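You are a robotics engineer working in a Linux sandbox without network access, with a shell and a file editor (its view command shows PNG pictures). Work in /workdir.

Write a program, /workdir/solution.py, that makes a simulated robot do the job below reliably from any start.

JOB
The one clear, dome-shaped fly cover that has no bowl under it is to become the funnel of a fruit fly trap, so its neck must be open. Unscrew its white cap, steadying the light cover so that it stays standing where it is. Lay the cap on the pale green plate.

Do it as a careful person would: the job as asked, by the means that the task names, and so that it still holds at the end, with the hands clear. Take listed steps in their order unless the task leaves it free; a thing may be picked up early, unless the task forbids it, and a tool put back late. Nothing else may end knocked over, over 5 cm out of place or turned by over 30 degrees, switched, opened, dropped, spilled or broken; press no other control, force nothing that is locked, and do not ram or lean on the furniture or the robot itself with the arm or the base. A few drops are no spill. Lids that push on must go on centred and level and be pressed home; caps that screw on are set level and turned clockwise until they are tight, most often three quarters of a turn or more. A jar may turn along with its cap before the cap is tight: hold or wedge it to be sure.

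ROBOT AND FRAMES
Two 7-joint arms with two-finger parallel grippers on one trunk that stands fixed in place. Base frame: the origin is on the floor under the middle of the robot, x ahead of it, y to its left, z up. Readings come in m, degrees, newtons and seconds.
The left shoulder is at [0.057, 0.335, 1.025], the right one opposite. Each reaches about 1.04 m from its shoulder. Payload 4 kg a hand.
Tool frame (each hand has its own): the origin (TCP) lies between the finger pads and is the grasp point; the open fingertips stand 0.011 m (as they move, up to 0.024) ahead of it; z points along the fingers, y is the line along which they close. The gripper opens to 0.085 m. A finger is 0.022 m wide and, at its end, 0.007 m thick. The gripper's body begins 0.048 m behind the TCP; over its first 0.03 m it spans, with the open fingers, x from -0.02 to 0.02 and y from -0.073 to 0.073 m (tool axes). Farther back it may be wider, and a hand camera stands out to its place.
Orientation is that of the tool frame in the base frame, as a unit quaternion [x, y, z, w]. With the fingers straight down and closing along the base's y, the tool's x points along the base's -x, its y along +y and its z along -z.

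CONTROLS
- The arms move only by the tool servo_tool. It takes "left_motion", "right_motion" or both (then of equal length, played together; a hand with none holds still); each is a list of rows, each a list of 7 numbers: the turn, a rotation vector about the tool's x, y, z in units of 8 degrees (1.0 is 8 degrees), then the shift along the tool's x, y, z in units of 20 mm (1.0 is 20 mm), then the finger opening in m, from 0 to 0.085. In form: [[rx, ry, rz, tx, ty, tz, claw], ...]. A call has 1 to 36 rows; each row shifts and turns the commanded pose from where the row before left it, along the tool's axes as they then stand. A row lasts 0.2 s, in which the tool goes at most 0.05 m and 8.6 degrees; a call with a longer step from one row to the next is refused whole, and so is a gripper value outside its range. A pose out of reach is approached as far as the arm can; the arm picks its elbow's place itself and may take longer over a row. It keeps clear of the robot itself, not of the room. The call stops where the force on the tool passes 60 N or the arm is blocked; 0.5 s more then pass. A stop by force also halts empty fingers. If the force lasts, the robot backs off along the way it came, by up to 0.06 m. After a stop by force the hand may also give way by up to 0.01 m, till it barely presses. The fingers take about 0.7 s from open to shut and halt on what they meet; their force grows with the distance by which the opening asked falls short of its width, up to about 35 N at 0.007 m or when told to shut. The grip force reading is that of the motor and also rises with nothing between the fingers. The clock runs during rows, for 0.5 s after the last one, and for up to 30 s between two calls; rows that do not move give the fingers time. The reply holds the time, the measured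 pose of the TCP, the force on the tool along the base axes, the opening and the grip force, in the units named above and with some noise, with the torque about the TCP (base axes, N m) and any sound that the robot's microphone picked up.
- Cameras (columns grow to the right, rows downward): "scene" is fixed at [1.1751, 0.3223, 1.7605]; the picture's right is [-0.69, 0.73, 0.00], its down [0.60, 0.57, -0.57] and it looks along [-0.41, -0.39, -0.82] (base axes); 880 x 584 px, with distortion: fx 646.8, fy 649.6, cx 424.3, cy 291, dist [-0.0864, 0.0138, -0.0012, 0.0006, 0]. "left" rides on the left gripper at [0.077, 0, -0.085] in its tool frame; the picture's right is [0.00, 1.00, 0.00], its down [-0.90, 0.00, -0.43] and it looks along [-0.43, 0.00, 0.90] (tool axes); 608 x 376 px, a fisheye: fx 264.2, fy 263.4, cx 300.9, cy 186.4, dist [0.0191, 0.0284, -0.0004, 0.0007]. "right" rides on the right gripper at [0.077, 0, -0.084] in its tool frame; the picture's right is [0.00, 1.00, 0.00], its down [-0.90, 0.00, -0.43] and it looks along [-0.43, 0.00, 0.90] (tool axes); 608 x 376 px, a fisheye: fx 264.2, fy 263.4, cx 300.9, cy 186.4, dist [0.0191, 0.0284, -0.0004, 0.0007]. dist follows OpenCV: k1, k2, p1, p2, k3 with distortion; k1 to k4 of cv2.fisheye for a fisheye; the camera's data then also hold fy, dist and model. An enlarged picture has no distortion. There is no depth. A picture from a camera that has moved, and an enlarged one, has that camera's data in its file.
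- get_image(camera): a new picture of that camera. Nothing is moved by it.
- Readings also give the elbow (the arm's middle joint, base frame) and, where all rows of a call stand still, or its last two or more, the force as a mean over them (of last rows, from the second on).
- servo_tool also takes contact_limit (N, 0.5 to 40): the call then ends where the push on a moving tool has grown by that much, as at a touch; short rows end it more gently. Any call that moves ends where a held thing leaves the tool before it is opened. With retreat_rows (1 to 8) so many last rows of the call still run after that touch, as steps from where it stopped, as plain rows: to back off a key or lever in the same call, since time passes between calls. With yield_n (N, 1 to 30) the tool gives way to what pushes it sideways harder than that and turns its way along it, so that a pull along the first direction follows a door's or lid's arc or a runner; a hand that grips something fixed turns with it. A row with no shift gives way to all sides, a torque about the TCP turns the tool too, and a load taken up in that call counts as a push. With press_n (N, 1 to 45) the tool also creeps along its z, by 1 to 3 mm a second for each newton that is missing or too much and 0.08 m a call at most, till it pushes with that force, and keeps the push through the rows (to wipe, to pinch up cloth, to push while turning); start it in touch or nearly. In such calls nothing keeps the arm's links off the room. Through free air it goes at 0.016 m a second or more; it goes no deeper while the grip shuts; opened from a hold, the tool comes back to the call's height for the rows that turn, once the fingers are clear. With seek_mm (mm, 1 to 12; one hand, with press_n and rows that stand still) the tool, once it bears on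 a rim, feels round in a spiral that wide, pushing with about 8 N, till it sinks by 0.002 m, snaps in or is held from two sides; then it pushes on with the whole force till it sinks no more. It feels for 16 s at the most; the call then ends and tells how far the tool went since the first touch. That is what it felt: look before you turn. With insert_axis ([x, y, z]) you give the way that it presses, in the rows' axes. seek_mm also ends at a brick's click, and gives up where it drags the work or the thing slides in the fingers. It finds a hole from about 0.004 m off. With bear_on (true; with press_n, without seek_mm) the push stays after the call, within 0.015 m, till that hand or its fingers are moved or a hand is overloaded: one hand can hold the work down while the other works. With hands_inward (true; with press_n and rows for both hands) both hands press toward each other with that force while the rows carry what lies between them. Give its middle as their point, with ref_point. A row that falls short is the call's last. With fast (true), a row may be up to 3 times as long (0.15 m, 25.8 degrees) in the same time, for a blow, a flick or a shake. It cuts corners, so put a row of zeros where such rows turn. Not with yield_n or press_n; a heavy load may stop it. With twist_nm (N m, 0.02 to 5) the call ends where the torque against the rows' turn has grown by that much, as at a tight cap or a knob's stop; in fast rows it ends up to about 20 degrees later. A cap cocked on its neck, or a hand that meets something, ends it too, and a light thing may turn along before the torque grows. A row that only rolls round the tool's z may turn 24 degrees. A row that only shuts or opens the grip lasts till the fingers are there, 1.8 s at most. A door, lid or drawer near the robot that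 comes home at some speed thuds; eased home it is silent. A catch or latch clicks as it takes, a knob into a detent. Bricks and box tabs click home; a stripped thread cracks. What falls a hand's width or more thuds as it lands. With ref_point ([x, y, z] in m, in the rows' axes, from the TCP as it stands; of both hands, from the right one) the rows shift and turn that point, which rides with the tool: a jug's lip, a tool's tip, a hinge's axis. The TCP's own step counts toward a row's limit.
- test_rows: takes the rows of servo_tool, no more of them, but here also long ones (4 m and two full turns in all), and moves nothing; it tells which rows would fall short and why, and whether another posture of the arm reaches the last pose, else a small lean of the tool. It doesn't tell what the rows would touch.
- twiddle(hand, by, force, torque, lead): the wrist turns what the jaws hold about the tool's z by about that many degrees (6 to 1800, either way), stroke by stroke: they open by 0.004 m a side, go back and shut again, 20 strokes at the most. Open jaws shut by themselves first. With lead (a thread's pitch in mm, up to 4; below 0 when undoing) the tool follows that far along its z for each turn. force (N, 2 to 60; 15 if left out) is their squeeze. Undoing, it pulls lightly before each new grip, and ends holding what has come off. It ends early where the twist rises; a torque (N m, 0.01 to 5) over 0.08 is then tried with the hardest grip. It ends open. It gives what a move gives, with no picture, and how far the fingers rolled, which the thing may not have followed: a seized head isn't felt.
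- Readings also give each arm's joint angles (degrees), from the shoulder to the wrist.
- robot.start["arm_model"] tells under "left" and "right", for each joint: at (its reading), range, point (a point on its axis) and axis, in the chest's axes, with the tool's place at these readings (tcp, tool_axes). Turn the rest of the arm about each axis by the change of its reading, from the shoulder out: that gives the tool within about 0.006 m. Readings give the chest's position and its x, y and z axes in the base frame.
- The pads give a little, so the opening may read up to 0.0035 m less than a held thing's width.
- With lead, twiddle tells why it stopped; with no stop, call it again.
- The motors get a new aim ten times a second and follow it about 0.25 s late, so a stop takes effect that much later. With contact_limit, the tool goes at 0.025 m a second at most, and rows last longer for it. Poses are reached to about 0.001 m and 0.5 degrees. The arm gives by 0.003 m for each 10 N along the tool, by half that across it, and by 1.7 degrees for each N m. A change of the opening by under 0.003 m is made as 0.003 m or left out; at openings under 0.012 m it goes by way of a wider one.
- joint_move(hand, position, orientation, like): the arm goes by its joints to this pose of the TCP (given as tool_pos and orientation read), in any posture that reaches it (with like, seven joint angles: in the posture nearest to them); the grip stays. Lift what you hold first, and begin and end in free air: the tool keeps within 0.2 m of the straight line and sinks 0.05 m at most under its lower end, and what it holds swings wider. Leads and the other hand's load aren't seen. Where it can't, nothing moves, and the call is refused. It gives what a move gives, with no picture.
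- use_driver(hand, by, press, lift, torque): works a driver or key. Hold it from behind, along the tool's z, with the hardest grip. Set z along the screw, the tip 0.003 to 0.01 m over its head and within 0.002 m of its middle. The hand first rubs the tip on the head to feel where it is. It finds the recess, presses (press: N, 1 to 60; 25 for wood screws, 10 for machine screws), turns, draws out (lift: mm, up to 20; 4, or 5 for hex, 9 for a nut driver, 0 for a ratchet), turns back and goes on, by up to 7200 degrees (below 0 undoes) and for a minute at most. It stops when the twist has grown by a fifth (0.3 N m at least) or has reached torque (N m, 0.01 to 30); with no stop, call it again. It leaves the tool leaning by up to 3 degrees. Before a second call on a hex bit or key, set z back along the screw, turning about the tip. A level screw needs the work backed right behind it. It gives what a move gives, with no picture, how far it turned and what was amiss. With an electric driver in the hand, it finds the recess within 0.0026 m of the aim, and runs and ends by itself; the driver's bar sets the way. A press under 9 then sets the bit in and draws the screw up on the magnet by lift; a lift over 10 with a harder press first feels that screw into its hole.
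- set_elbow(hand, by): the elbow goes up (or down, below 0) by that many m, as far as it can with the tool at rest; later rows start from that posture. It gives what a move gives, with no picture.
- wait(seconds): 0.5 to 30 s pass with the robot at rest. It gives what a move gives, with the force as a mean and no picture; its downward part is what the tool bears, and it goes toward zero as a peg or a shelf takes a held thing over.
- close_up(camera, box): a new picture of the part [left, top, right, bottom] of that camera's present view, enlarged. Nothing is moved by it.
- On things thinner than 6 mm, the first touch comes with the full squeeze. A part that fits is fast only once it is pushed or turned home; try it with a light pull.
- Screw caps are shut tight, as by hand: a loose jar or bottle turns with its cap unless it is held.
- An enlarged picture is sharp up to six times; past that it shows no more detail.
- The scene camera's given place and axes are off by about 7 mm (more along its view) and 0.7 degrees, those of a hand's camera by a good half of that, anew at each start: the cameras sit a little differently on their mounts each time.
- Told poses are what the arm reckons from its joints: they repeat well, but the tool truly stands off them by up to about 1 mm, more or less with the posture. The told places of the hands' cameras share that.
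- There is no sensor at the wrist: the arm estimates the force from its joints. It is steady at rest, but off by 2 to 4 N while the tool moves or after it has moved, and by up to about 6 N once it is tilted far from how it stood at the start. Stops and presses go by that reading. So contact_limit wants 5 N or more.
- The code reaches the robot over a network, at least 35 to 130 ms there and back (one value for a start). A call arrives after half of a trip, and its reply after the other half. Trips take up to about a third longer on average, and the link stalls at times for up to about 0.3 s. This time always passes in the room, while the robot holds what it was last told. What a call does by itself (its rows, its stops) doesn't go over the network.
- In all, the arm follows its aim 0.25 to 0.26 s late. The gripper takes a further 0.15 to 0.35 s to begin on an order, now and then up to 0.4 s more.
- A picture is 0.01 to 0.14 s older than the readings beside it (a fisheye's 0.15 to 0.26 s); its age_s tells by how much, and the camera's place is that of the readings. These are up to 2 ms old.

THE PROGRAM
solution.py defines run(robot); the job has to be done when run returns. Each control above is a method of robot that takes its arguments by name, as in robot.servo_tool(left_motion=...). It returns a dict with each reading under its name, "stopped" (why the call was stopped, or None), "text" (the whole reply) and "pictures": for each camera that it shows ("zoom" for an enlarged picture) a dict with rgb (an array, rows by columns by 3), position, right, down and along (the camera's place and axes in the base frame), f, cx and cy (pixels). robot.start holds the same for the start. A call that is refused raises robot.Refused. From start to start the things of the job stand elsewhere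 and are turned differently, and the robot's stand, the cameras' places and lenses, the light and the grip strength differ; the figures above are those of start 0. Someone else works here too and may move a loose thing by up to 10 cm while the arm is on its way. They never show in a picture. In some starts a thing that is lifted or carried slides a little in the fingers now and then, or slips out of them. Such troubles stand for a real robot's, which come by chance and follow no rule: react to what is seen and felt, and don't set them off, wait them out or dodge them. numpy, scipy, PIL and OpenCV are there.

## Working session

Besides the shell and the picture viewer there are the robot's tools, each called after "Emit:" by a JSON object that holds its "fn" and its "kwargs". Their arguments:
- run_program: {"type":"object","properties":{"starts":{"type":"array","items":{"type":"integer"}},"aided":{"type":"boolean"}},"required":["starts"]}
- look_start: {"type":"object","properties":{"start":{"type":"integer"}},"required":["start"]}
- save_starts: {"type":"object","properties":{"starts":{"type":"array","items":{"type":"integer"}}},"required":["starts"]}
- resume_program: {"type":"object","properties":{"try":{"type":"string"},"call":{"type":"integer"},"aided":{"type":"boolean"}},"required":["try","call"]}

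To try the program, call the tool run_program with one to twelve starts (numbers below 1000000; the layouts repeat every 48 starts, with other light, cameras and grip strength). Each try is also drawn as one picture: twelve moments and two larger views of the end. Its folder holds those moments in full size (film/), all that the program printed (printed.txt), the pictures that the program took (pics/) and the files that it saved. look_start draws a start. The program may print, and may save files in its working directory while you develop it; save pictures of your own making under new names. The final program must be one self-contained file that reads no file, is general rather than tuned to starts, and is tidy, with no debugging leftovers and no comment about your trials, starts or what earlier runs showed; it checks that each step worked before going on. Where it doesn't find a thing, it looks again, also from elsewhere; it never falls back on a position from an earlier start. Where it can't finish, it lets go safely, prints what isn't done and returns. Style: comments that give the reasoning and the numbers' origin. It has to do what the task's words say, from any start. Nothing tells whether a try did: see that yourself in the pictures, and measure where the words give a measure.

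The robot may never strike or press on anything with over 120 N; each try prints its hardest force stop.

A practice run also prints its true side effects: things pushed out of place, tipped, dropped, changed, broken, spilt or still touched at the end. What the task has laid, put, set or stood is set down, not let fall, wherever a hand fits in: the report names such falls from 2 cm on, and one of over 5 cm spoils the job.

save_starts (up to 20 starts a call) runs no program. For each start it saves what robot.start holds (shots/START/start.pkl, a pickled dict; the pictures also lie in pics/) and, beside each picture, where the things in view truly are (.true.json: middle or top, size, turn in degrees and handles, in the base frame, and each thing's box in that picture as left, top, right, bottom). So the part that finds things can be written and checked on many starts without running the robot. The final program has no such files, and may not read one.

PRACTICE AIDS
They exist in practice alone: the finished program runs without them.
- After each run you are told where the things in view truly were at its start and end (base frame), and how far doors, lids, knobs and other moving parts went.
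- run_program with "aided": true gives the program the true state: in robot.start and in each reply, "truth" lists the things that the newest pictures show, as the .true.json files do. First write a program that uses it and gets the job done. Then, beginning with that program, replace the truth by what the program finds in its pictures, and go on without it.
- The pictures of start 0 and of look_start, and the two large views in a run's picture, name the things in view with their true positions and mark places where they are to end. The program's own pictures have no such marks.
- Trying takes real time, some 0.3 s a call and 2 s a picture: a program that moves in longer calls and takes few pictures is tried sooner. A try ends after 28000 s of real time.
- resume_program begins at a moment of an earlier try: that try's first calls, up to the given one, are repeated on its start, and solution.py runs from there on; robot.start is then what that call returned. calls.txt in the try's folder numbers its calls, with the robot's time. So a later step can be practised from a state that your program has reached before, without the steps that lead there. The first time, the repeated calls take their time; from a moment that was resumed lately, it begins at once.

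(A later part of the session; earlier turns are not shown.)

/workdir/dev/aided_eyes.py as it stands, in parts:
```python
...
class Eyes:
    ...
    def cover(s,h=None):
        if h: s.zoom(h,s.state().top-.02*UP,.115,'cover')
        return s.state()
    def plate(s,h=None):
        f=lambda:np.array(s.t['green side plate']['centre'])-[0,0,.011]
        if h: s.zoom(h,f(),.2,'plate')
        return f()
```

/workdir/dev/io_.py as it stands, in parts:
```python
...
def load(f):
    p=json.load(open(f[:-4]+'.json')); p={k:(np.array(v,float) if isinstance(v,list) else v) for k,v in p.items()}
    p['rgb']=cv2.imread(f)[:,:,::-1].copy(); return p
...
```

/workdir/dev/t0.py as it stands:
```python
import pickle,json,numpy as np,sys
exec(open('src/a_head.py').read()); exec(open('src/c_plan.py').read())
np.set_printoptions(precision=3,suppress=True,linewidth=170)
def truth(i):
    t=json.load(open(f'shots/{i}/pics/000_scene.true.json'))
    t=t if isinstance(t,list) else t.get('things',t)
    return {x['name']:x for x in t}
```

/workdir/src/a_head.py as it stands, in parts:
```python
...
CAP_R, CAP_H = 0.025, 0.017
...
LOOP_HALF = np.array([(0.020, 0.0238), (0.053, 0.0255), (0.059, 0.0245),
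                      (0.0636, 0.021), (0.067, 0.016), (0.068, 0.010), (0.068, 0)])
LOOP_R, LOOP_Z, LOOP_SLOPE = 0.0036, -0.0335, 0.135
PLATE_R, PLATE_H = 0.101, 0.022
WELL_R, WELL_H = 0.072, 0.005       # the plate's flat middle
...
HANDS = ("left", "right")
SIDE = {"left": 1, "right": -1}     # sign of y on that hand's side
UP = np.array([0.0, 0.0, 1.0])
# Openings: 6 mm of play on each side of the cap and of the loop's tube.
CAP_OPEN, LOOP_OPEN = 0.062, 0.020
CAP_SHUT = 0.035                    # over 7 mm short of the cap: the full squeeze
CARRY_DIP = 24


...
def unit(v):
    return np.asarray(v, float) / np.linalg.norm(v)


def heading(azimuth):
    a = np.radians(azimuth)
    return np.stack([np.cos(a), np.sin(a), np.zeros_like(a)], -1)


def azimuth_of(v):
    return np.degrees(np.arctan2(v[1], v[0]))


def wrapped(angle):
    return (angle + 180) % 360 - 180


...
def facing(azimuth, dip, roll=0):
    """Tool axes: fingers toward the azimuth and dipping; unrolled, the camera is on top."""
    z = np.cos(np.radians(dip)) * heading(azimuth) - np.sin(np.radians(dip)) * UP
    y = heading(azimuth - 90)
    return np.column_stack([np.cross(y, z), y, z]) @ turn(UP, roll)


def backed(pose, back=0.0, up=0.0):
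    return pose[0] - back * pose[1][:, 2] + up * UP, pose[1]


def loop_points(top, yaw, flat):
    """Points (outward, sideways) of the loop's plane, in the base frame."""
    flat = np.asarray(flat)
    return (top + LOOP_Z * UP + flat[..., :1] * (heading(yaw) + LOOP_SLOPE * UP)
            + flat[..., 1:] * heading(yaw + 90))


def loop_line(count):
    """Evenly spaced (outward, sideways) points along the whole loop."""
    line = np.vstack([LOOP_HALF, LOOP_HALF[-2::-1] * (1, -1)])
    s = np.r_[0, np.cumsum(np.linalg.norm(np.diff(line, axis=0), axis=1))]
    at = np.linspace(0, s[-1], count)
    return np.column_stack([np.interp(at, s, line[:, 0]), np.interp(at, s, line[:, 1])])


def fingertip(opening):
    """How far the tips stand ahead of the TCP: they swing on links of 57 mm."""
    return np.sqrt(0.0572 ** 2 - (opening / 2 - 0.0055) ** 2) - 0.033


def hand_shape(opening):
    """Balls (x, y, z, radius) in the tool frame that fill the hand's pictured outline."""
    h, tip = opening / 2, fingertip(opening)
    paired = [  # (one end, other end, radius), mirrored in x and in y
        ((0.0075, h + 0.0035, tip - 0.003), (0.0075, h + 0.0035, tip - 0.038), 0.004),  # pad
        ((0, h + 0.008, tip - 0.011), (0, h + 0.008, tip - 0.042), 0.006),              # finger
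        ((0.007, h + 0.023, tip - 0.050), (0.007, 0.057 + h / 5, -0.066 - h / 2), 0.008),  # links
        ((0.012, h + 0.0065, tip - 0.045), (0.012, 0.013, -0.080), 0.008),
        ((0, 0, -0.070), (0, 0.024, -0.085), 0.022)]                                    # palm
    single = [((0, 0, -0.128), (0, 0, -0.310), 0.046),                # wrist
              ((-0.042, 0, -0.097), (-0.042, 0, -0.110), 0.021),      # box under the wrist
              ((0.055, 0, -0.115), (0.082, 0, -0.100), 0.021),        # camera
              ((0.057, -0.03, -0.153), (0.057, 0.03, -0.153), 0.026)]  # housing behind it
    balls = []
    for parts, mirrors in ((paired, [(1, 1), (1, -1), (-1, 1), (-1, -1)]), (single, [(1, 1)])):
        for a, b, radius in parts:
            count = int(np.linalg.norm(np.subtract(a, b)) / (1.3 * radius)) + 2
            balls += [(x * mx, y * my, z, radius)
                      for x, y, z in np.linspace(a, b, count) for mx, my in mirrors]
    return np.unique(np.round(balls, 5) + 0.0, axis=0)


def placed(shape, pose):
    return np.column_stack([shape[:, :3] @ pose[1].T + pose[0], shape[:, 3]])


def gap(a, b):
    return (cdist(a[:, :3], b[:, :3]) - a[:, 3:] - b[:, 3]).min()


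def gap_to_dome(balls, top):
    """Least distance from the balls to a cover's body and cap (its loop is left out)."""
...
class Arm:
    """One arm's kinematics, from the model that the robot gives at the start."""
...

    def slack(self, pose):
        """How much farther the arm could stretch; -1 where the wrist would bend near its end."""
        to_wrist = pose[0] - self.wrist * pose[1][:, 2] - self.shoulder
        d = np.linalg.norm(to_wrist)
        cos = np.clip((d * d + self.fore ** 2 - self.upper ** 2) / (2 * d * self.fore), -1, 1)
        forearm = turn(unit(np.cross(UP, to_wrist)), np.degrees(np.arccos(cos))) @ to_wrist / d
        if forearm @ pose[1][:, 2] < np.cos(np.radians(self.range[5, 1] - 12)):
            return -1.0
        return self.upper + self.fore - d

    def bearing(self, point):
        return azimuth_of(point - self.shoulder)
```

```bash
cd /workdir; grep -v TRUE runs/012_start2/printed.txt | cut -c1-170 | head -70; grep TRUE runs/012_start2/printed.txt | cut -c1-200 | tail -8
```

```text
jm t5 l p[0.55 0.33 1.15] e[0. 0. 0.] 0.0 F[0 2 1] w0.0853 q[ -8  -7   2 118 -49  22  59] gap391
jm t10 r p[ 0.55 -0.33  1.15] e[0. 0. 0.] 0.0 F[ 0 -3 -1] w0.0853 q[ -6  -7   4 118 -48  22  58] gap525
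mv t13 l p[ 0.754 -0.002  1.017] e[ 0.5 -0.4 -0.1] 0.5 F[-1  2  1] w0.0624 q[ 22  38   6  80 -60  22 119] gap268 oF [ 0 -3  0]  
mv t17 l p[ 0.754 -0.001  1.016] e[-0.   0.5 -1.6] 0.3 F[1 2 1] w0.0624 q[ 31  39  22  81 -74  29  27] gap299 oF [ 0 -3  0]  
mv t19 l p[ 0.754 -0.001  1.016] e[-0.2  0.  -1.4] 0.2 F[-1  2  1] w0.0624 q[ 27  38  15  81 -70  26  76] gap294 oF [ 0 -3  0]  
mv t22 r p[ 0.738 -0.167  1.018] e[1.3 0.1 0.6] 0.5 F[ 0 -1  0] w0.0624 q[  1  30  -8  96 -70  14 135] gap101 oF [-1  3  1]  
mv t25 r p[ 0.738 -0.168  1.019] e[ 1.2 -0.9  1.2] 0.5 F[ 0 -2  0] w0.0624 q[ 11  30   8  96 -79  22  40] gap87 oF [-1  3  1]  
mv t27 r p[ 0.738 -0.168  1.019] e[ 1.2 -0.4  1.1] 0.2 F[-1 -2 -1] w0.0624 q[  7  30   2  96 -77  19  90] gap84 oF [-1  3  1]  
namespace(merit=np.float64(154.7344855372474), holder='left', turner='right', spot=(0.068, 0.008), azimuth=np.float64(-7.820095615449315), dip=60, ahead=0, first=np.float
mv t31 l p[ 0.748 -0.055  0.883] e[ 0.7  0.9 -0.8] 0.3 F[1 4 2] w0.0204 q[ 48  65  10  90 -41 -58 103] gap91 oF [-1 -2  0]  
mv t33 l p[ 0.798 -0.062  0.876] e[ 1.3  0.8 -1.6] 0.4 F[-1  3  1] w0.0204 q[ 45  68  11  80 -41 -52 106] gap80 oF [-1 -2  0]  
gr t34 l p[ 0.798 -0.062  0.878] e[0.9 0.8 0.1] 0.2 F[0 4 4] w0.0072 q[ 45  68  11  80 -41 -52 106] gap81 oF [-1 -2  0]  
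mv t38 r p[ 0.85  -0.093  0.984] e[ 1.4 -1.5  0.9] 0.4 F[-1 -1  0] w0.0624 q[ 25  71  67   3 -48  84 -37] gap80 oF [0 5 6]  
mv t39 r p[ 0.87  -0.099  0.909] e[ 1.7 -1.6  1.2] 0.3 F[0 0 0] w0.0624 q[ 29  74  65  14 -46  73 -33] gap29 oF [0 5 6]  
gr t41 r p[ 0.87  -0.098  0.91 ] e[ 1.6 -0.6  2.1] 0.3 F[0 0 1] w0.0496 q[ 29  74  64  14 -46  73 -33] gap29 oF [0 4 5]  
mv t43 r p[ 0.869 -0.097  0.911] e[ 1.  -0.2  1.9] 0.4 F[-1  1 -1] w0.0496 q[ 15  70  35  20 -53  70  43] gap27 oF [0 3 4]  
gr t44 r p[ 0.869 -0.098  0.91 ] e[ 1.2 -1.   1. ] 0.4 F[ 0 -2 -1] w0.0624 q[ 16  70  35  22 -53  69  44] gap22 oF [0 3 4]  
mv t47 r p[ 0.869 -0.098  0.911] e[ 1.  -0.5  2. ] 0.3 F[0 0 0] w0.0624 q[ 28  74  61  12 -42  74 -34] gap30 oF [-1  4  4]  
gr t48 r p[ 0.869 -0.098  0.911] e[ 1.  -0.8  2.1] 0.3 F[0 0 0] w0.0496 q[ 28  74  61  12 -42  74 -34] gap30 oF [0 4 5]  
mv t51 r p[ 0.868 -0.097  0.912] e[ 0.5 -0.4  2.4] 0.4 F[-1  1  0] w0.0496 q[ 15  69  34  22 -51  69  43] gap27 oF [-1  3  4]  
gr t52 r p[ 0.869 -0.099  0.91 ] e[ 0.9 -1.6  0.9] 0.3 F[-1 -2 -1] w0.0624 q[ 15  70  34  21 -51  70  43] gap22 oF [-1  3  4]  
mv t54 r p[ 0.869 -0.099  0.911] e[ 1.4 -1.7  2. ] 0.6 F[-1 -1  0] w0.0628 q[ 28  74  57  13 -38  74 -34] gap30 oF [-2  3  5]  
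gr t56 r p[ 0.869 -0.098  0.911] e[ 1.1 -0.6  1.9] 0.3 F[0 0 0] w0.0496 q[ 28  74  57  13 -38  73 -34] gap30 oF [-2  2  4]  
mv t58 r p[ 0.868 -0.098  0.912] e[ 0.4 -0.7  2. ] 0.3 F[ 0  1 -1] w0.0496 q[ 15  69  31  21 -49  69  43] gap27 oF [-2  1  4]  
gr t59 r p[ 0.868 -0.099  0.912] e[ 0.4 -1.8  2.1] 0.3 F[ 0 -1 -1] w0.0620 q[ 15  69  31  21 -49  69  43] gap23 oF [-2  2  4]  
mv t62 r p[ 0.868 -0.098  0.911] e[ 0.  -1.3  1.3] 0.4 F[-1 -1 -1] w0.0620 q[ 28  74  57  14 -38  73 -34] gap30 oF [-2  2  4]  
gr t64 r p[ 0.868 -0.098  0.912] e[ 0.2 -0.8  1.8] 0.3 F[-1  0  0] w0.0496 q[ 28  74  57  14 -38  73 -34] gap30 oF [-2  2  4]  
mv t66 r p[ 0.868 -0.098  0.913] e[-0.3 -0.5  2.4] 0.5 F[1 0 0] w0.0496 q[ 15  69  29  22 -47  69  43] gap27 oF [-2  2  4]  
gr t67 r p[ 0.868 -0.098  0.913] e[ 0.2 -1.5  2.2] 0.4 F[ 0 -2 -1] w0.0624 q[ 14  70  29  20 -47  70  42] gap23 oF [-2  2  4]  
mv t70 r p[ 0.868 -0.098  0.913] e[ 0.1 -1.3  2. ] 0.2 F[ 0 -1 -1] w0.0624 q[ 28  73  53  14 -34  73 -34] gap31 oF [-2  2  4]  
gr t71 r p[ 0.869 -0.098  0.913] e[ 0.6 -1.   2.7] 0.2 F[ 2  0 -1] w0.0496 q[ 28  73  53  14 -34  73 -34] gap31 oF [-2  3  5]  
mv t74 r p[ 0.868 -0.098  0.914] e[ 0.1 -0.7  3.1] 0.4 F[0 1 0] w0.0496 q[ 14  69  25  20 -43  69  42] gap27 oF [-2  2  4]  
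gr t76 r p[ 0.868 -0.099  0.913] e[ 0.1 -2.2  2.3] 0.4 F[-1 -1 -1] w0.0624 q[ 14  69  25  21 -43  69  42] gap23 oF [-2  1  4]  
mv t78 r p[ 0.868 -0.098  0.912] e[ 0.4 -1.1  1.5] 0.6 F[-1  0 -2] w0.0624 q[ 27  74  52  11 -33  74 -35] gap31 oF [-1  1  5]  
gr t79 r p[ 0.868 -0.098  0.914] e[ 0.2 -0.5  2.5] 0.4 F[0 0 0] w0.0496 q[ 27  74  52  12 -33  74 -35] gap32 oF [-1  1  5]  
mv t82 r p[ 0.868 -0.097  0.914] e[-0.3 -0.2  2.8] 0.5 F[1 1 0] w0.0496 q[ 14  68  24  22 -42  67  42] gap27 oF [-2  1  5]  
mv t82 r p[ 0.868 -0.098  0.92 ] e[ 0.1 -1.2  1.6] 0.5 F[-1  1  0] w0.0496 q[ 14  69  24  21 -42  69  42] gap30 oF [-2  1  5]  
lift [-2.  -0.4 -1. ]
mv t84 r p[ 0.868 -0.097  0.914] e[-0.1 -0.4  2.9] 0.5 F[1 0 1] w0.0496 q[ 14  69  24  22 -42  68  42] gap27 oF [-2  1  5]  
gr t85 r p[ 0.868 -0.099  0.913] e[ 0.  -1.9  1.7] 0.4 F[ 0 -1  0] w0.0620 q[ 14  69  24  22 -42  68  42] gap22 oF [-1  1  5]  
mv t87 r p[ 0.735 -0.168  1.02 ] e[-0.5 -0.9  2.2] 0.2 F[-1 -2 -2] w0.0620 q[  2  30  -5  96 -72  16  86] gap82 oF [-1  1  5]  
gr t88 l p[ 0.797 -0.062  0.876] e[ 0.5  1.3 -1.7] 0.2 F[0 3 0] w0.0200 q[ 45  69  11  80 -41 -52 106] gap82 oF [-1 -2 -1]  
mv t92 l p[ 0.753 -0.001  1.016] e[ 0.   0.4 -1.8] 0.5 F[-1  2  0] w0.0200 q[ 28  38  14  81 -70  25  76] gap100 oF [-1 -2 -1]  
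mv t96 r p[ 0.822 -0.111  0.963] e[ 0.  -0.9  0.9] 0.2 F[-2 -3  0] w0.0700 q[-16  63 -62  91 -37 -41  78] gap33 oF [-1  2  0]  
mv t98 r p[ 0.857 -0.102  0.908] e[-0.2 -2.1  2.1] 0.2 F[-1 -2 -2] w0.0700 q[-13  71 -60  84 -32 -40  78] gap54 oF [-2  2  0]  
gr t99 r p[ 0.857 -0.101  0.908] e[ 0.6 -1.2  2.4] 0.2 F[-1 -1 -1] w0.0496 q[-13  71 -60  84 -32 -40  78] gap54 oF [-2  2  0]  
mv t101 r p[ 0.857 -0.102  0.938] e[ 0.1 -1.4  2.2] 0.2 F[ 0 -1 -2] w0.0496 q[-13  67 -59  83 -36 -38  79] gap38 oF [-2  2  0]  
off 0.03199999999999999
mv t104 r p[ 1.044 -0.288  0.888] e[0. 0. 0.] 0.0 F[-1 -2  0] w0.0488 q[ -8  82 -43  37 -52 -14  93] gap227 oF [0 2 0] stopped in row 11 (right hand): the arm was blocked
Traceback (most recent call last):
  File "solution.py", line 557, in run
    job.lay_cap()
    ~~~~~~~~~~~^^
  File "solution.py", line 529, in lay_cap
    rig.go(hand, side, above)
    ~~~~~~^^^^^^^^^^^^^^^^^^^
  File "solution.py", line 411, in go
    raise Trouble(f"the {hand} hand fell short or was stopped")
<run_path>.Trouble: the right hand fell short or was stopped
   TRUE ('cover', [0.869, -0.097, 0.823], 145.0, 0) ('plate', [1.107, -0.28, 0.761], -116.0, 0) ('r cap', [0.869, -0.097, 0.892], 145.0, 0) ('crumb', [1.088, -0.018, 0.753], 165.0, 0)
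   TRUE ('cover', [0.869, -0.097, 0.823], 145.0, 0) ('plate', [1.107, -0.28, 0.761], -116.0, 0) ('r cap', [0.869, -0.097, 0.892], 145.0, 0) ('crumb', [1.088, -0.018, 0.753], 165.0, 0)
   TRUE ('cover', [0.869, -0.097, 0.823], 145.0, 0) ('plate', [1.107, -0.28, 0.761], -116.0, 0) ('r cap', [0.869, -0.097, 0.892], 145.0, 0) ('crumb', [1.157, 0.006, 0.753], -125.0, 0)
   TRUE ('cover', [0.869, -0.097, 0.824], 146.0, 0) ('plate', [1.107, -0.28, 0.761], -116.0, 0) ('r cap', [0.868, -0.097, 0.892], 146.0, 0) ('crumb', [1.157, 0.006, 0.753], -125.0, 0)
   TRUE ('cover', [0.868, -0.097, 0.823], 145.0, 0) ('plate', [1.107, -0.28, 0.761], -116.0, 0) ('r cap', [0.868, -0.097, 0.895], 148.0, 0)
   TRUE ('cover', [0.868, -0.097, 0.823], 145.0, 0) ('plate', [1.107, -0.28, 0.761], -116.0, 0) ('r cap', [0.868, -0.097, 0.895], 148.0, 0) ('crumb', [1.13, -0.069, 0.753], 95.0, 0)
   TRUE ('cover', [0.868, -0.099, 0.853], 145.0, 0) ('plate', [1.107, -0.28, 0.761], -116.0, 0) ('r cap', [0.868, -0.099, 0.924], 148.0, 0) ('crumb', [1.13, -0.069, 0.753], 95.0, 0)
   TRUE ('cover', [0.868, -0.098, 0.853], 145.0, 0) ('plate', [1.107, -0.28, 0.761], -116.0, 0) ('r cap', [0.868, -0.098, 0.924], 148.0, 0)
```

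View /workdir/runs/012_start2/film.png

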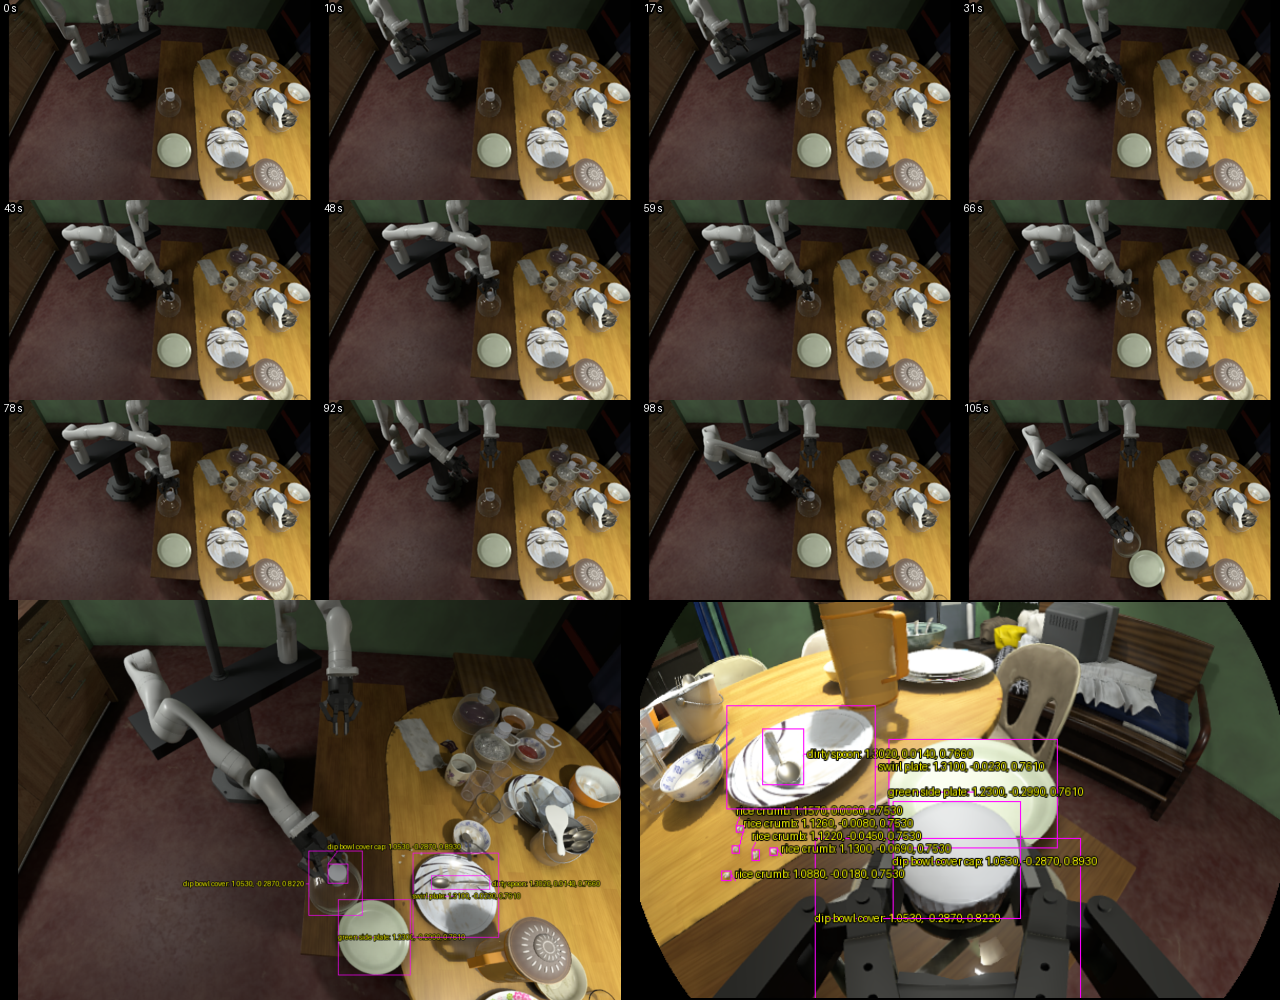

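Emit:
{"fn": "resume_program", "kwargs": {"try": "012_start2", "call": 43, "aided": true}}

```text
start 2: the program ran to its end; ended at 93 s after 23 calls; force stops 0; side effects: cover dip/cap is still touched; cover dip is still touched; picture: runs/013_start2/film.png
truly, at the start (base frame, m): dip bowl cover middle [0.869, -0.097, 0.823], turned 145.0 degrees; green side plate middle [1.107, -0.28, 0.761], turned -116.0 degrees
truly, at the end (base frame, m): dip bowl cover middle [0.868, -0.098, 0.824], turned 145.0 degrees; green side plate middle [1.107, -0.28, 0.761], turned -116.0 degrees; dip bowl cover cap middle [0.868, -0.099, 0.906], turned 148.0 degrees; rice crumb middle [1.122, -0.045, 0.753], turned -45.0 degrees; rice crumb middle [1.126, -0.008, 0.753], turned 25.0 degrees; rice crumb middle [1.157, 0.006, 0.753], turned -125.0 degrees
 t83 r p[ 0.868 -0.098  0.918] e[ 0.4 -1.1 -1.9] 0.3 F[-1  1 -2] w0.0496 q[ 14  68  24  21 -42  68  42] gap29 oF [-1  1  5]  
0.006 [ 0.7973 -0.063   0.8774]
   TRUE ('ver', [0.868, -0.098, 0.824], 145.0, 0) ('cap', [0.868, -0.099, 0.899], 148.0, 0)
mv t84 r p[ 0.868 -0.098  0.925] e[ 0.7 -1.2 -0.3] 0.3 F[-1  0 -1] w0.0496 q[ 14  68  24  20 -41  70  41] gap33 oF [-1  1  5]  
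0.012 [ 0.7973 -0.0627  0.8774]
   TRUE ('ver', [0.868, -0.098, 0.824], 145.0, 0) ('cap', [0.868, -0.1, 0.907], 148.0, 0)
mv t86 r p[ 0.868 -0.099  0.938] e[ 0.7 -1.5 -0.7] 0.3 F[ 0 -1 -2] w0.0496 q[ 13  69  24  16 -41  72  40] gap41 oF [-2  1  5]  
0.025 [ 0.7973 -0.0626  0.8774]
   TRUE ('ver', [0.868, -0.097, 0.824], 145.0, 0) ('cap', [0.868, -0.1, 0.919], 148.0, 0)
mv t87 r p[ 0.868 -0.098  0.925] e[ 0.2 -1.  -0.8] 0.3 F[ 0 -1 -1] w0.0496 q[ 14  68  24  20 -41  69  41] gap32 oF [-2  1  5]  
0.012 [ 0.7974 -0.0626  0.8774]
   TRUE ('ver', [0.868, -0.097, 0.824], 145.0, 0) ('cap', [0.867, -0.099, 0.906], 148.0, 0)
mv t88 r p[ 0.868 -0.098  0.924] e[ 0.8 -0.6  4.6] 0.3 F[ 0 -2  3] w0.0496 q[ 14  68  24  21 -41  69  42] gap32 oF [-1  1  5]  
0.006 [ 0.7975 -0.0626  0.8774]
   TRUE ('ver', [0.868, -0.097, 0.823], 145.0, 0) ('cap', [0.868, -0.099, 0.905], 148.0, 1)
mv t89 r p[ 0.868 -0.098  0.914] e[ 0.3 -0.2 -1.8] 0.3 F[ 1  0 -2] w0.0496 q[ 14  69  24  21 -41  68  42] gap27 oF [-2  2  5]  
0.002 [ 0.7972 -0.0631  0.8774]
   TRUE ('ver', [0.868, -0.099, 0.824], 145.0, 0) ('cap', [0.867, -0.099, 0.895], 148.0, 0)
gr t90 r p[ 0.868 -0.098  0.914] e[ 0.8 -0.5  0. ] 0.3 F[-1  1 -1] w0.0496 q[ 14  69  23  21 -41  68  42] gap27 oF [0 1 5]  
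0 [ 0.7976 -0.0632  0.8775]
   TRUE ('ver', [0.868, -0.099, 0.824], 145.0, 0) ('cap', [0.868, -0.099, 0.895], 148.0, 0)
gr t91 r p[ 0.868 -0.098  0.914] e[ 0.4 -0.6 -2.8] 0.4 F[ 0  1 -4] w0.0496 q[ 14  69  23  21 -41  68  42] gap27 oF [-1  1  5]  
0.003 [ 0.7973 -0.0632  0.8775]
   TRUE ('ver', [0.868, -0.099, 0.824], 145.0, 0) ('cap', [0.867, -0.099, 0.895], 148.0, 0)
gr t92 r p[ 0.868 -0.098  0.92 ] e[ 0.7 -0.9 -0.1] 0.3 F[ 0  0 -1] w0.0496 q[ 14  69  23  20 -41  69  41] gap29 oF [0 1 5]  
0.006 [ 0.7976 -0.0628  0.8774]
   TRUE ('ver', [0.868, -0.098, 0.824], 145.0, 0) ('cap', [0.868, -0.099, 0.9], 148.0, 0)
mv t93 r p[ 0.868 -0.099  0.925] e[ 0.9 -1.4 -0.7] 0.3 F[ 0 -1 -1] w0.0496 q[ 13  69  24  19 -41  70  41] gap32 oF [-1  1  5]  
0.012 [ 0.7976 -0.0626  0.8775]
   TRUE ('ver', [0.868, -0.098, 0.824], 145.0, 0) ('cap', [0.868, -0.1, 0.906], 148.0, 0)
```

```bash
cd /workdir; cut -c1-150 runs/013_start2/printed.txt | head -9
```

```text
   TRUE ('ver', [0.868, -0.098, 0.824], 145.0, 0) ('cap', [0.867, -0.098, 0.895], 148.0, 0)
gr t82 r p[ 0.868 -0.098  0.914] e[ 0.1 -0.4 -2.4] 0.2 F[ 0  1 -2] w0.0496 q[ 14  68  24  22 -42  68  42] gap27 oF [-2  1  5]  
0.003 [ 0.797  -0.0631  0.8775]
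   TRUE ('ver', [0.868, -0.098, 0.824], 145.0, 0) ('cap', [0.867, -0.099, 0.895], 148.0, 0)
gr t83 r p[ 0.868 -0.098  0.918] e[ 0.4 -1.1 -1.9] 0.3 F[-1  1 -2] w0.0496 q[ 14  68  24  21 -42  68  42] gap29 oF [-1  1  5]  
0.006 [ 0.7973 -0.063   0.8774]
   TRUE ('ver', [0.868, -0.098, 0.824], 145.0, 0) ('cap', [0.868, -0.099, 0.899], 148.0, 0)
mv t84 r p[ 0.868 -0.098  0.925] e[ 0.7 -1.2 -0.3] 0.3 F[-1  0 -1] w0.0496 q[ 14  68  24  20 -41  70  41] gap33 oF [-1  1  5]  
0.012 [ 0.7973 -0.0627  0.8774]
```

```bash
cd /workdir; python3 - <<'E'
s=open('src/a_head.py').read()
s=s.replace('''    def slack(self, pose):
        """How much farther the arm could stretch; -1 where the wrist would bend near its end."""
        to_wrist = pose[0] - self.wrist * pose[1][:, 2] - self.shoulder
        d = np.linalg.norm(to_wrist)
''','''    def slack(self, pose):
        """How much farther the arm could stretch; -1 where elbow or wrist would bend near an end."""
        to_wrist = pose[0] - self.wrist * pose[1][:, 2] - self.shoulder
        d = np.linalg.norm(to_wrist)
        if d < np.linalg.norm(self.upper * heading(0.0) + self.fore * heading(self.range[3, 1] - 6)):
            return -1.0
''').replace("self.range[5, 1] - 12","self.range[5, 1] - 15")
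s=s.replace('''              ((-0.042, 0, -0.097)''','''              ((0, 0, -0.300), (0, 0, -0.320), 0.062),                # its bending joint
              ((-0.042, 0, -0.097)''')
s=s.replace("CARRY_DIP = 24\n","FLAT_DIP = 24                       # the box under the wrist then just clears the table\n")
open('src/a_head.py','w').write(s)
E
cat > src/c_plan.py <<'E'
# ---------------------------------------------------------------- planning

def loop_grip(top, yaw, hand, spot, azimuth):
    """Pinch of the loop with the tube 9 mm inside the tips.

    The pads lie in the loop's plane, else they would tilt the cover. The camera goes
    on the hand's own side, away from the other hand.
    """
    normal = unit(UP - LOOP_SLOPE * heading(yaw))
    z = unit(heading(azimuth) - (heading(azimuth) @ normal) / normal[2] * UP)
    y = -SIDE[hand] * normal
    return loop_points(top, yaw, spot) - (fingertip(0) - 0.009) * z, np.column_stack([np.cross(y, z), y, z])


def loop_way(grip):
    """From over the cap's height down beside the cover, then level to the loop."""
    return [backed(grip, 0.05, 0.12), backed(grip, 0.05), backed(grip, 0.025), grip]


def cap_grip(top, azimuth, dip):
    """Pose that takes the cap by its sides.

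    The tips' lower corners end 2 mm over the cap's lower edge: they miss the fixed ring
    below it, and the cap can be set down. The flatter the hand, the farther they go past
    the cap's axis, which keeps 12 mm or more of its height between the pads.
    """
    axes = facing(azimuth, dip)
    corner = top + (0.002 - CAP_H) * UP + 0.0003 * (45 - dip) * heading(azimuth)
    return corner + 0.011 * axes[:, 0] - fingertip(2 * CAP_R) * axes[:, 2], axes


def longest_run(flags):
    labels, count = ndimage.label(flags)
    if not count:
        return np.array([], int)
    return np.flatnonzero(labels == 1 + np.argmax(np.bincount(labels)[1:]))


def loop_grips(arm, hand, top, yaw):
    """All grips on the loop that are in reach and clear of the dome, best first."""
    shape, tube, found = hand_shape(LOOP_OPEN), loop_points(top, yaw, loop_line(40)), []
    spots = [(u, side * v) for u, v in LOOP_SPOTS for side in (1, -1)]
    for swing in range(-15, 71, 5):     # outward from the line from the shoulder
        azimuth = arm.bearing(top) - SIDE[hand] * swing
        for spot in spots:
            way = loop_way(loop_grip(top, yaw, hand, spot, azimuth))
            slack = min(arm.slack(pose) for pose in way)
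            x, _, z = ((tube - way[-1][0]) @ way[-1][1]).T
            if slack < 0.003 or np.any((np.abs(x) < 0.024) & (z < -0.008)):   # tube among the links
                continue
            room = gap_to_dome(np.vstack([placed(shape, pose) for pose in way[1:]]), top)
            if room > 0.002:
                # A wide swing takes the wrist toward the rest of the laid table, an inward
                # one toward the other arm; a far spot has the longest lever on the twist.
                merit = (4000 * min(room, 0.007) + 1000 * min(slack, 0.012) + 500 * np.hypot(*spot)
                         - 0.6 * max(swing - 35, -swing, 0))
                found.append(SimpleNamespace(merit=merit, spot=spot, azimuth=azimuth,
                                             balls=placed(shape, way[-1])))
    return sorted(found, key=lambda grip: -grip.merit)


def plan_hands(arms, top, yaw, plate):
    """Choose who holds the loop and how, and the turning hand's dip and stroke; None if no way."""
    shape, best = hand_shape(CAP_OPEN), None
    for holder, turner in (HANDS, HANDS[::-1]):
        arm = arms[turner]
        azimuths = arm.bearing(top) + np.arange(-44, 45, 4)
        grips = loop_grips(arms[holder], holder, top, yaw)[:30]
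        for dip in (FLAT_DIP, 32, 40, 50, 60):
            poses = [cap_grip(top, azimuth, dip) for azimuth in azimuths]
            sweep = [placed(shape, p) if min(arm.slack(p), arm.slack(backed(p, 0.04, 0.04))) > 0.004
                     else None for p in poses]
            direct = 25 * can_lay(arms, turner, dip, plate)     # spares setting the cap down on the way
            for grip in grips:
                gaps = np.array([-1 if balls is None else gap(balls, grip.balls) for balls in sweep])
                run = longest_run(gaps > 0.007)
                while len(run) > 14:    # 52 degrees do; drop the end that is tighter or farther out
                    ends = [min(gaps[i], 0.02) - 1e-4 * abs(i - len(gaps) // 2) for i in run[[0, -1]]]
                    run = run[1:] if ends[0] < ends[1] else run[:-1]
                if len(run) < 6:
                    continue
                first, last = azimuths[run[[0, -1]]]
                merit = (grip.merit + min(last - first, 36) + 0.2 * (last - first)
                         + 1500 * min(gaps[run].min(), 0.015) + 0.1 * dip + direct)
                if best is None or merit > best.merit:
                    best = SimpleNamespace(merit=merit, holder=holder, turner=turner, spot=grip.spot,
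                                           azimuth=grip.azimuth, dip=dip, first=first, last=last)
    return best


def plate_surface(distance):
    """Height of the plate's top over the table, at a distance from its middle."""
    return np.interp(distance, (WELL_R, PLATE_R, PLATE_R + 0.005, PLATE_R + 0.02), (WELL_H, PLATE_H, PLATE_H, 0))


def over_plate(pose, opening, plate):
    """The pose, raised till the hand is 1 mm over the plate and the table."""
    balls = placed(hand_shape(opening), pose)
    floor = plate[2] + plate_surface(np.hypot(*(balls[:, :2] - plate[:2]).T)) + 0.001
    return backed(pose, up=max(0, (floor - balls[:, 2] + balls[:, 3]).max()))


def laying_pose(arm, dip, plate):
    """Pose that lays the cap as near to the plate's middle as the arm reaches, and how near.

    It keeps 2 cm short of the middle, so that the box under the wrist stays outside the rim.
    """
    azimuth = arm.bearing(plate)
    for off in np.arange(0.02, PLATE_R - 0.004, 0.002):
        rest = plate_surface(min(off + CAP_R, PLATE_R))
        top = plate - off * heading(azimuth) + (rest + CAP_H) * UP
        pose = over_plate(cap_grip(top, azimuth, dip), 2 * CAP_R, plate)
        if arm.slack(pose) > 0.002:
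            return pose, off
    return None, np.inf


def can_lay(arms, hand, dip, plate):
    """Whether this grip gets the cap into the plate's well, or is the best that there is."""
    off = laying_pose(arms[hand], dip, plate)[1]
    nearer = min(HANDS, key=lambda h: np.linalg.norm(arms[h].shoulder - plate))
    return off < WELL_R - CAP_R - 0.01 or (hand == nearer and dip == FLAT_DIP)


def nudging_way(arm, plate, off):
    """Poses in which the shut fingertips push the cap off the rim, as far as the arm reaches."""
    azimuth = arm.bearing(plate)
    axes, way = facing(azimuth, FLAT_DIP), []
    for tip in np.arange(off + CAP_R + 0.016, WELL_R - 0.015, -0.003):
        point = plate - tip * heading(azimuth) + 0.012 * UP
        pose = over_plate((point - fingertip(0) * axes[:, 2], axes), 0, plate)
        if arm.slack(pose) < 0.0005:
            break
        way.append(pose)
    return way


def table_grip(arm, top, dip, cover_top):
    """Grip on a cap that lies on the table, swung aside till it clears the cover; None if none."""
    shape = hand_shape(PICK_OPEN)
    for swing in sorted(range(-60, 61, 10), key=abs):
        pose = cap_grip(top, arm.bearing(top) + swing, dip)
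        way = [pose, backed(pose, 0.03, 0.04), backed(pose, 0.03, 0.16)]
        if all(arm.slack(p) > 0.004 and gap_to_dome(placed(shape, p), cover_top) > 0.015 for p in way):
            return pose
    return None


def resting_spots(arms, giver, dip, taker, top, plate):
    """Places beside the cover where one grip can leave the cap and a flat one can take it.

    The line through cover and plate runs along the table, so places near it come first.
    """
    along, spots = azimuth_of(top - plate), []
    for aside in (0, 180, -15, 15, 165, 195, -30, 30, -50, 50):
        for distance in (0.15, 0.18):
            spot = np.r_[(top + distance * heading(along + aside))[:2], plate[2] + CAP_H]
            leave = table_grip(arms[giver], spot, dip, top)
            if (np.linalg.norm(spot - plate) > PLATE_R + 0.08 and leave is not None
                    and table_grip(arms[taker], spot, FLAT_DIP, top) is not None):
                spots.append((spot, leave))
                break
    return spots


E
python3 - <<'E'
s=open('/workdir/src/a_head.py').read()
s=s.replace("LOOP_R, LOOP_Z,","LOOP_SPOTS = LOOP_HALF[2:6:1][[0, 1, 3]].tolist() + [[0.050, 0.0253]]\nLOOP_R, LOOP_Z,") if 'LOOP_SPOTS' not in s else s
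s=s.replace("LOOP_SPOTS = LOOP_HALF[2:6:1][[0, 1, 3]].tolist() + [[0.050, 0.0253]]","LOOP_SPOTS = ((0.050, 0.0253), (0.057, 0.025), (0.0636, 0.021), (0.068, 0.008))  # to pinch it")
s=s.replace("CAP_OPEN, LOOP_OPEN = 0.062, 0.020\n","CAP_OPEN, LOOP_OPEN = 0.062, 0.019\nPICK_OPEN = 0.075                   # with no other hand beside it\n")
open('/workdir/src/a_head.py','w').write(s)
E
cat > dev/t3.py <<'E'
exec(open('dev/t0.py').read())
import time
out={}
for i in range(int(sys.argv[1]),48,2):
    s=pickle.load(open(f'shots/{i}/start.pkl','rb')); t=truth(i); arms={h:Arm(s,h) for h in HANDS}
    top=np.array(t['dip bowl cover']['centre'])+[0,0,.077]; yaw=t['dip bowl cover']['yaw']; plate=np.array(t['green side plate']['centre'])-[0,0,.011]
    t0=time.time(); pre=0
    for pre in (0,10,-10,18,-18,26,-26):
        p=plan_hands(arms,top,yaw+pre,plate)
        if p: break
    if not p: print(i,None); continue
    d=can_lay(arms,p.turner,p.dip,plate)
    sp=[] if d else resting_spots(arms,p.turner,p.dip,'right',top,plate)
    out[i]=[x[0] for x in sp]
    print(i,top[:2],yaw,'pre',pre,'hold',p.holder[0],p.spot,'swing %.0f'%(-(p.azimuth-arms[p.holder].bearing(top))*SIDE[p.holder]),'dip',p.dip,'%.0f..%.0f'%(p.first-arms[p.turner].bearing(top),p.last-arms[p.turner].bearing(top)),'m%.0f'%p.merit,'direct' if d else [int(round(wrapped(azimuth_of(x[0]-top)-azimuth_of(top-plate)))) for x in sp],'%.1fs'%(time.time()-t0),flush=True)
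pickle.dump(out,open(f'dev/spots{sys.argv[1]}.pkl','wb'))
E
(python3 dev/t3.py 0 > /tmp/a & python3 dev/t3.py 1 > /tmp/b; wait); cat /tmp/a /tmp/b | sort -n
```

```text
0 [0.936 0.078] -148.0 pre 0 hold l (0.0636, -0.021) swing 5 dip 32 -4..24 m146 direct 1.0s
1 [ 0.96  -0.116] 37.0 pre 0 hold l (0.057, 0.025) swing 15 dip 24 -12..40 m160 direct 0.9s
2 [ 0.869 -0.097] 145.0 pre 0 hold l (0.0636, -0.021) swing -0 dip 24 0..44 m160 direct 1.2s
3 [0.771 0.125] -86.0 pre 0 hold r (0.068, 0.008) swing 5 dip 60 -44..8 m149 [0, -15, 15, -30, 30, -50, 50] 1.5s
4 [ 0.793 -0.039] 17.0 pre 0 hold l (0.0636, 0.021) swing 35 dip 24 -28..24 m170 direct 0.9s
5 [0.79  0.052] -109.0 pre 0 hold r (0.068, -0.008) swing 25 dip 60 -20..32 m149 [0, -15, 15, -30, 30, -50, 50] 1.7s
6 [ 0.855 -0.044] -37.0 pre 0 hold r (0.068, -0.008) swing 30 dip 50 -28..24 m148 [0, -15, 15, -30, 30, -50, 50] 0.9s
7 [ 0.847 -0.113] 161.0 pre 0 hold l (0.068, 0.008) swing -0 dip 50 -16..36 m173 direct 1.4s
8 [0.81  0.117] 166.0 pre 0 hold l (0.0636, -0.021) swing 30 dip 32 -8..44 m163 direct 0.8s
9 [0.727 0.18 ] -120.0 pre 0 hold l (0.0636, -0.021) swing -15 dip 40 8..44 m153 direct 1.4s
10 [ 0.699 -0.032] 139.0 pre 0 hold l (0.0636, -0.021) swing 30 dip 32 -8..44 m171 direct 0.9s
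11 [0.715 0.154] -58.0 pre 0 hold r (0.068, -0.008) swing 0 dip 50 -40..12 m173 direct 0.8s
12 [0.822 0.074] 88.0 pre 0 hold l (0.068, 0.008) swing -0 dip 50 -12..40 m173 direct 0.6s
13 [0.745 0.002] -71.0 pre 0 hold r (0.068, -0.008) swing 0 dip 60 -40..12 m149 [0, -15, 15, -30, 30, -50, 50] 1.2s
14 [ 0.96  -0.117] 16.0 pre 18 hold l (0.057, 0.025) swing 15 dip 24 -12..40 m149 direct 3.1s
15 [0.872 0.012] -141.0 pre 0 hold l (0.0636, -0.021) swing -5 dip 32 8..44 m152 direct 1.4s
16 [ 0.928 -0.033] -139.0 pre 0 hold r (0.0636, 0.021) swing 30 dip 40 -24..24 m145 [0, -15, 15, -30, 30, 50] 1.3s
17 [ 0.96  -0.013] -92.0 pre 0 hold r (0.068, -0.008) swing 35 dip 32 -24..24 m144 [0, 15, 30, 50] 0.9s
18 [0.758 0.204] 78.0 pre 0 hold l (0.068, 0.008) swing -0 dip 40 -8..44 m172 direct 1.0s
19 [0.799 0.065] -65.0 pre 0 hold r (0.068, -0.008) swing 0 dip 60 -44..8 m149 [0, -15, 15, -30, 30, 50] 1.1s
20 [ 0.798 -0.007] 83.0 pre 0 hold l (0.068, 0.008) swing -0 dip 60 -8..44 m174 direct 1.0s
21 [ 0.839 -0.045] 166.0 pre 0 hold l (0.068, -0.008) swing -0 dip 40 -16..36 m169 direct 1.5s
22 [ 0.828 -0.121] -175.0 pre 0 hold l (0.068, -0.008) swing -0 dip 50 -8..44 m173 direct 1.5s
23 [0.711 0.148] 7.0 pre 0 hold l (0.0636, 0.021) swing 55 dip 24 -28..24 m158 direct 1.0s
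24 [0.732 0.075] -73.0 pre 0 hold r (0.068, -0.008) swing 0 dip 60 -44..8 m149 [0, -15, 15, 165, -30, 30, -50, 50] 1.4s
25 [0.765 0.051] -72.0 pre 0 hold r (0.068, -0.008) swing 0 dip 60 -44..8 m149 [0, -15, 15, -30, 30, -50, 50] 1.2s
26 [ 0.936 -0.094] 62.0 pre 0 hold l (0.068, 0.008) swing 5 dip 24 -8..44 m171 direct 1.1s
27 [0.687 0.034] 96.0 pre 0 hold l (0.068, -0.008) swing -0 dip 60 -8..44 m174 direct 1.0s
28 [0.744 0.095] 100.0 pre 0 hold l (0.068, -0.008) swing 5 dip 40 -8..44 m172 direct 1.2s
29 [0.684 0.127] -21.0 pre 0 hold r (0.068, -0.008) swing 30 dip 60 -28..24 m149 [0, -180, -15, 15, 165, -165, -30, 30, -50, 50] 1.1s
30 [0.976 0.113] -61.0 pre 0 hold r (0.068, -0.008) swing 10 dip 24 -36..16 m145 [30, 50] 0.9s
31 [0.798 0.007] 6.0 pre 0 hold l (0.0636, 0.021) swing 50 dip 32 -28..24 m160 direct 0.8s
32 [ 0.793 -0.02 ] -29.0 pre 0 hold r (0.068, -0.008) swing 35 dip 60 -28..24 m149 [0, -15, 15, -30, 30, -50, 50] 1.1s
33 [0.813 0.005] -47.0 pre 0 hold r (0.068, -0.008) swing 15 dip 60 -40..12 m149 [0, -15, 15, -30, 30, -50, 50] 1.0s
34 [0.788 0.071] -74.0 pre 0 hold r (0.068, -0.008) swing 0 dip 60 -44..8 m149 [0, -15, 15, -30, 30, 50] 1.2s
35 [0.953 0.054] -130.0 pre 0 hold r (0.0636, 0.021) swing 30 dip 40 -24..24 m144 [0, 15, 30, 50] 0.6s
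36 [0.747 0.145] 85.0 pre 0 hold l (0.068, 0.008) swing -0 dip 40 -8..44 m172 direct 1.1s
37 [0.875 0.092] 3.0 pre 10 hold l (0.0636, 0.021) swing 40 dip 24 -28..24 m147 direct 0.9s
38 [0.658 0.1  ] -41.0 pre 0 hold r (0.068, -0.008) swing 10 dip 60 -36..16 m149 [0, -180, -15, 15, 165, -165, -30, 30, -50, 50] 1.2s
39 [0.803 0.083] -142.0 pre 0 hold r (0.068, 0.008) swing 0 dip 60 -8..44 m149 [0, -15, 15, -30, 30, 50] 1.0s
40 [0.76  0.066] -32.0 pre 0 hold r (0.068, -0.008) swing 25 dip 60 -28..24 m149 [0, -15, 15, -30, 30, -50, 50] 1.2s
41 [ 0.822 -0.059] 26.0 pre 0 hold l (0.068, 0.008) swing 35 dip 32 -28..24 m171 direct 1.0s
42 [0.733 0.098] -129.0 pre 0 hold l (0.068, -0.008) swing -0 dip 60 -20..32 m149 [0, -180, -15, 15, 165, -30, 30, 50] 1.9s
43 [0.784 0.11 ] -128.0 pre 0 hold l (0.068, -0.008) swing -0 dip 60 -24..28 m149 [0, -15, 15, 165, 30, 50] 1.8s
44 [0.804 0.08 ] 11.0 pre 0 hold l (0.0636, 0.021) swing 50 dip 24 -28..24 m161 direct 0.9s
45 [0.775 0.068] 23.0 pre 0 hold l (0.0636, 0.021) swing 35 dip 50 -28..24 m172 direct 0.9s
46 [0.767 0.121] -40.0 pre 0 hold r (0.068, -0.008) swing 15 dip 60 -36..16 m149 [0, -15, 15, -30, 30, -50, 50] 1.4s
47 [ 0.794 -0.097] -88.0 pre 0 hold r (0.068, 0.008) swing 20 dip 60 -24..24 m148 [0, -15, 15, -30, 30, -50, 50] 1.2s
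```

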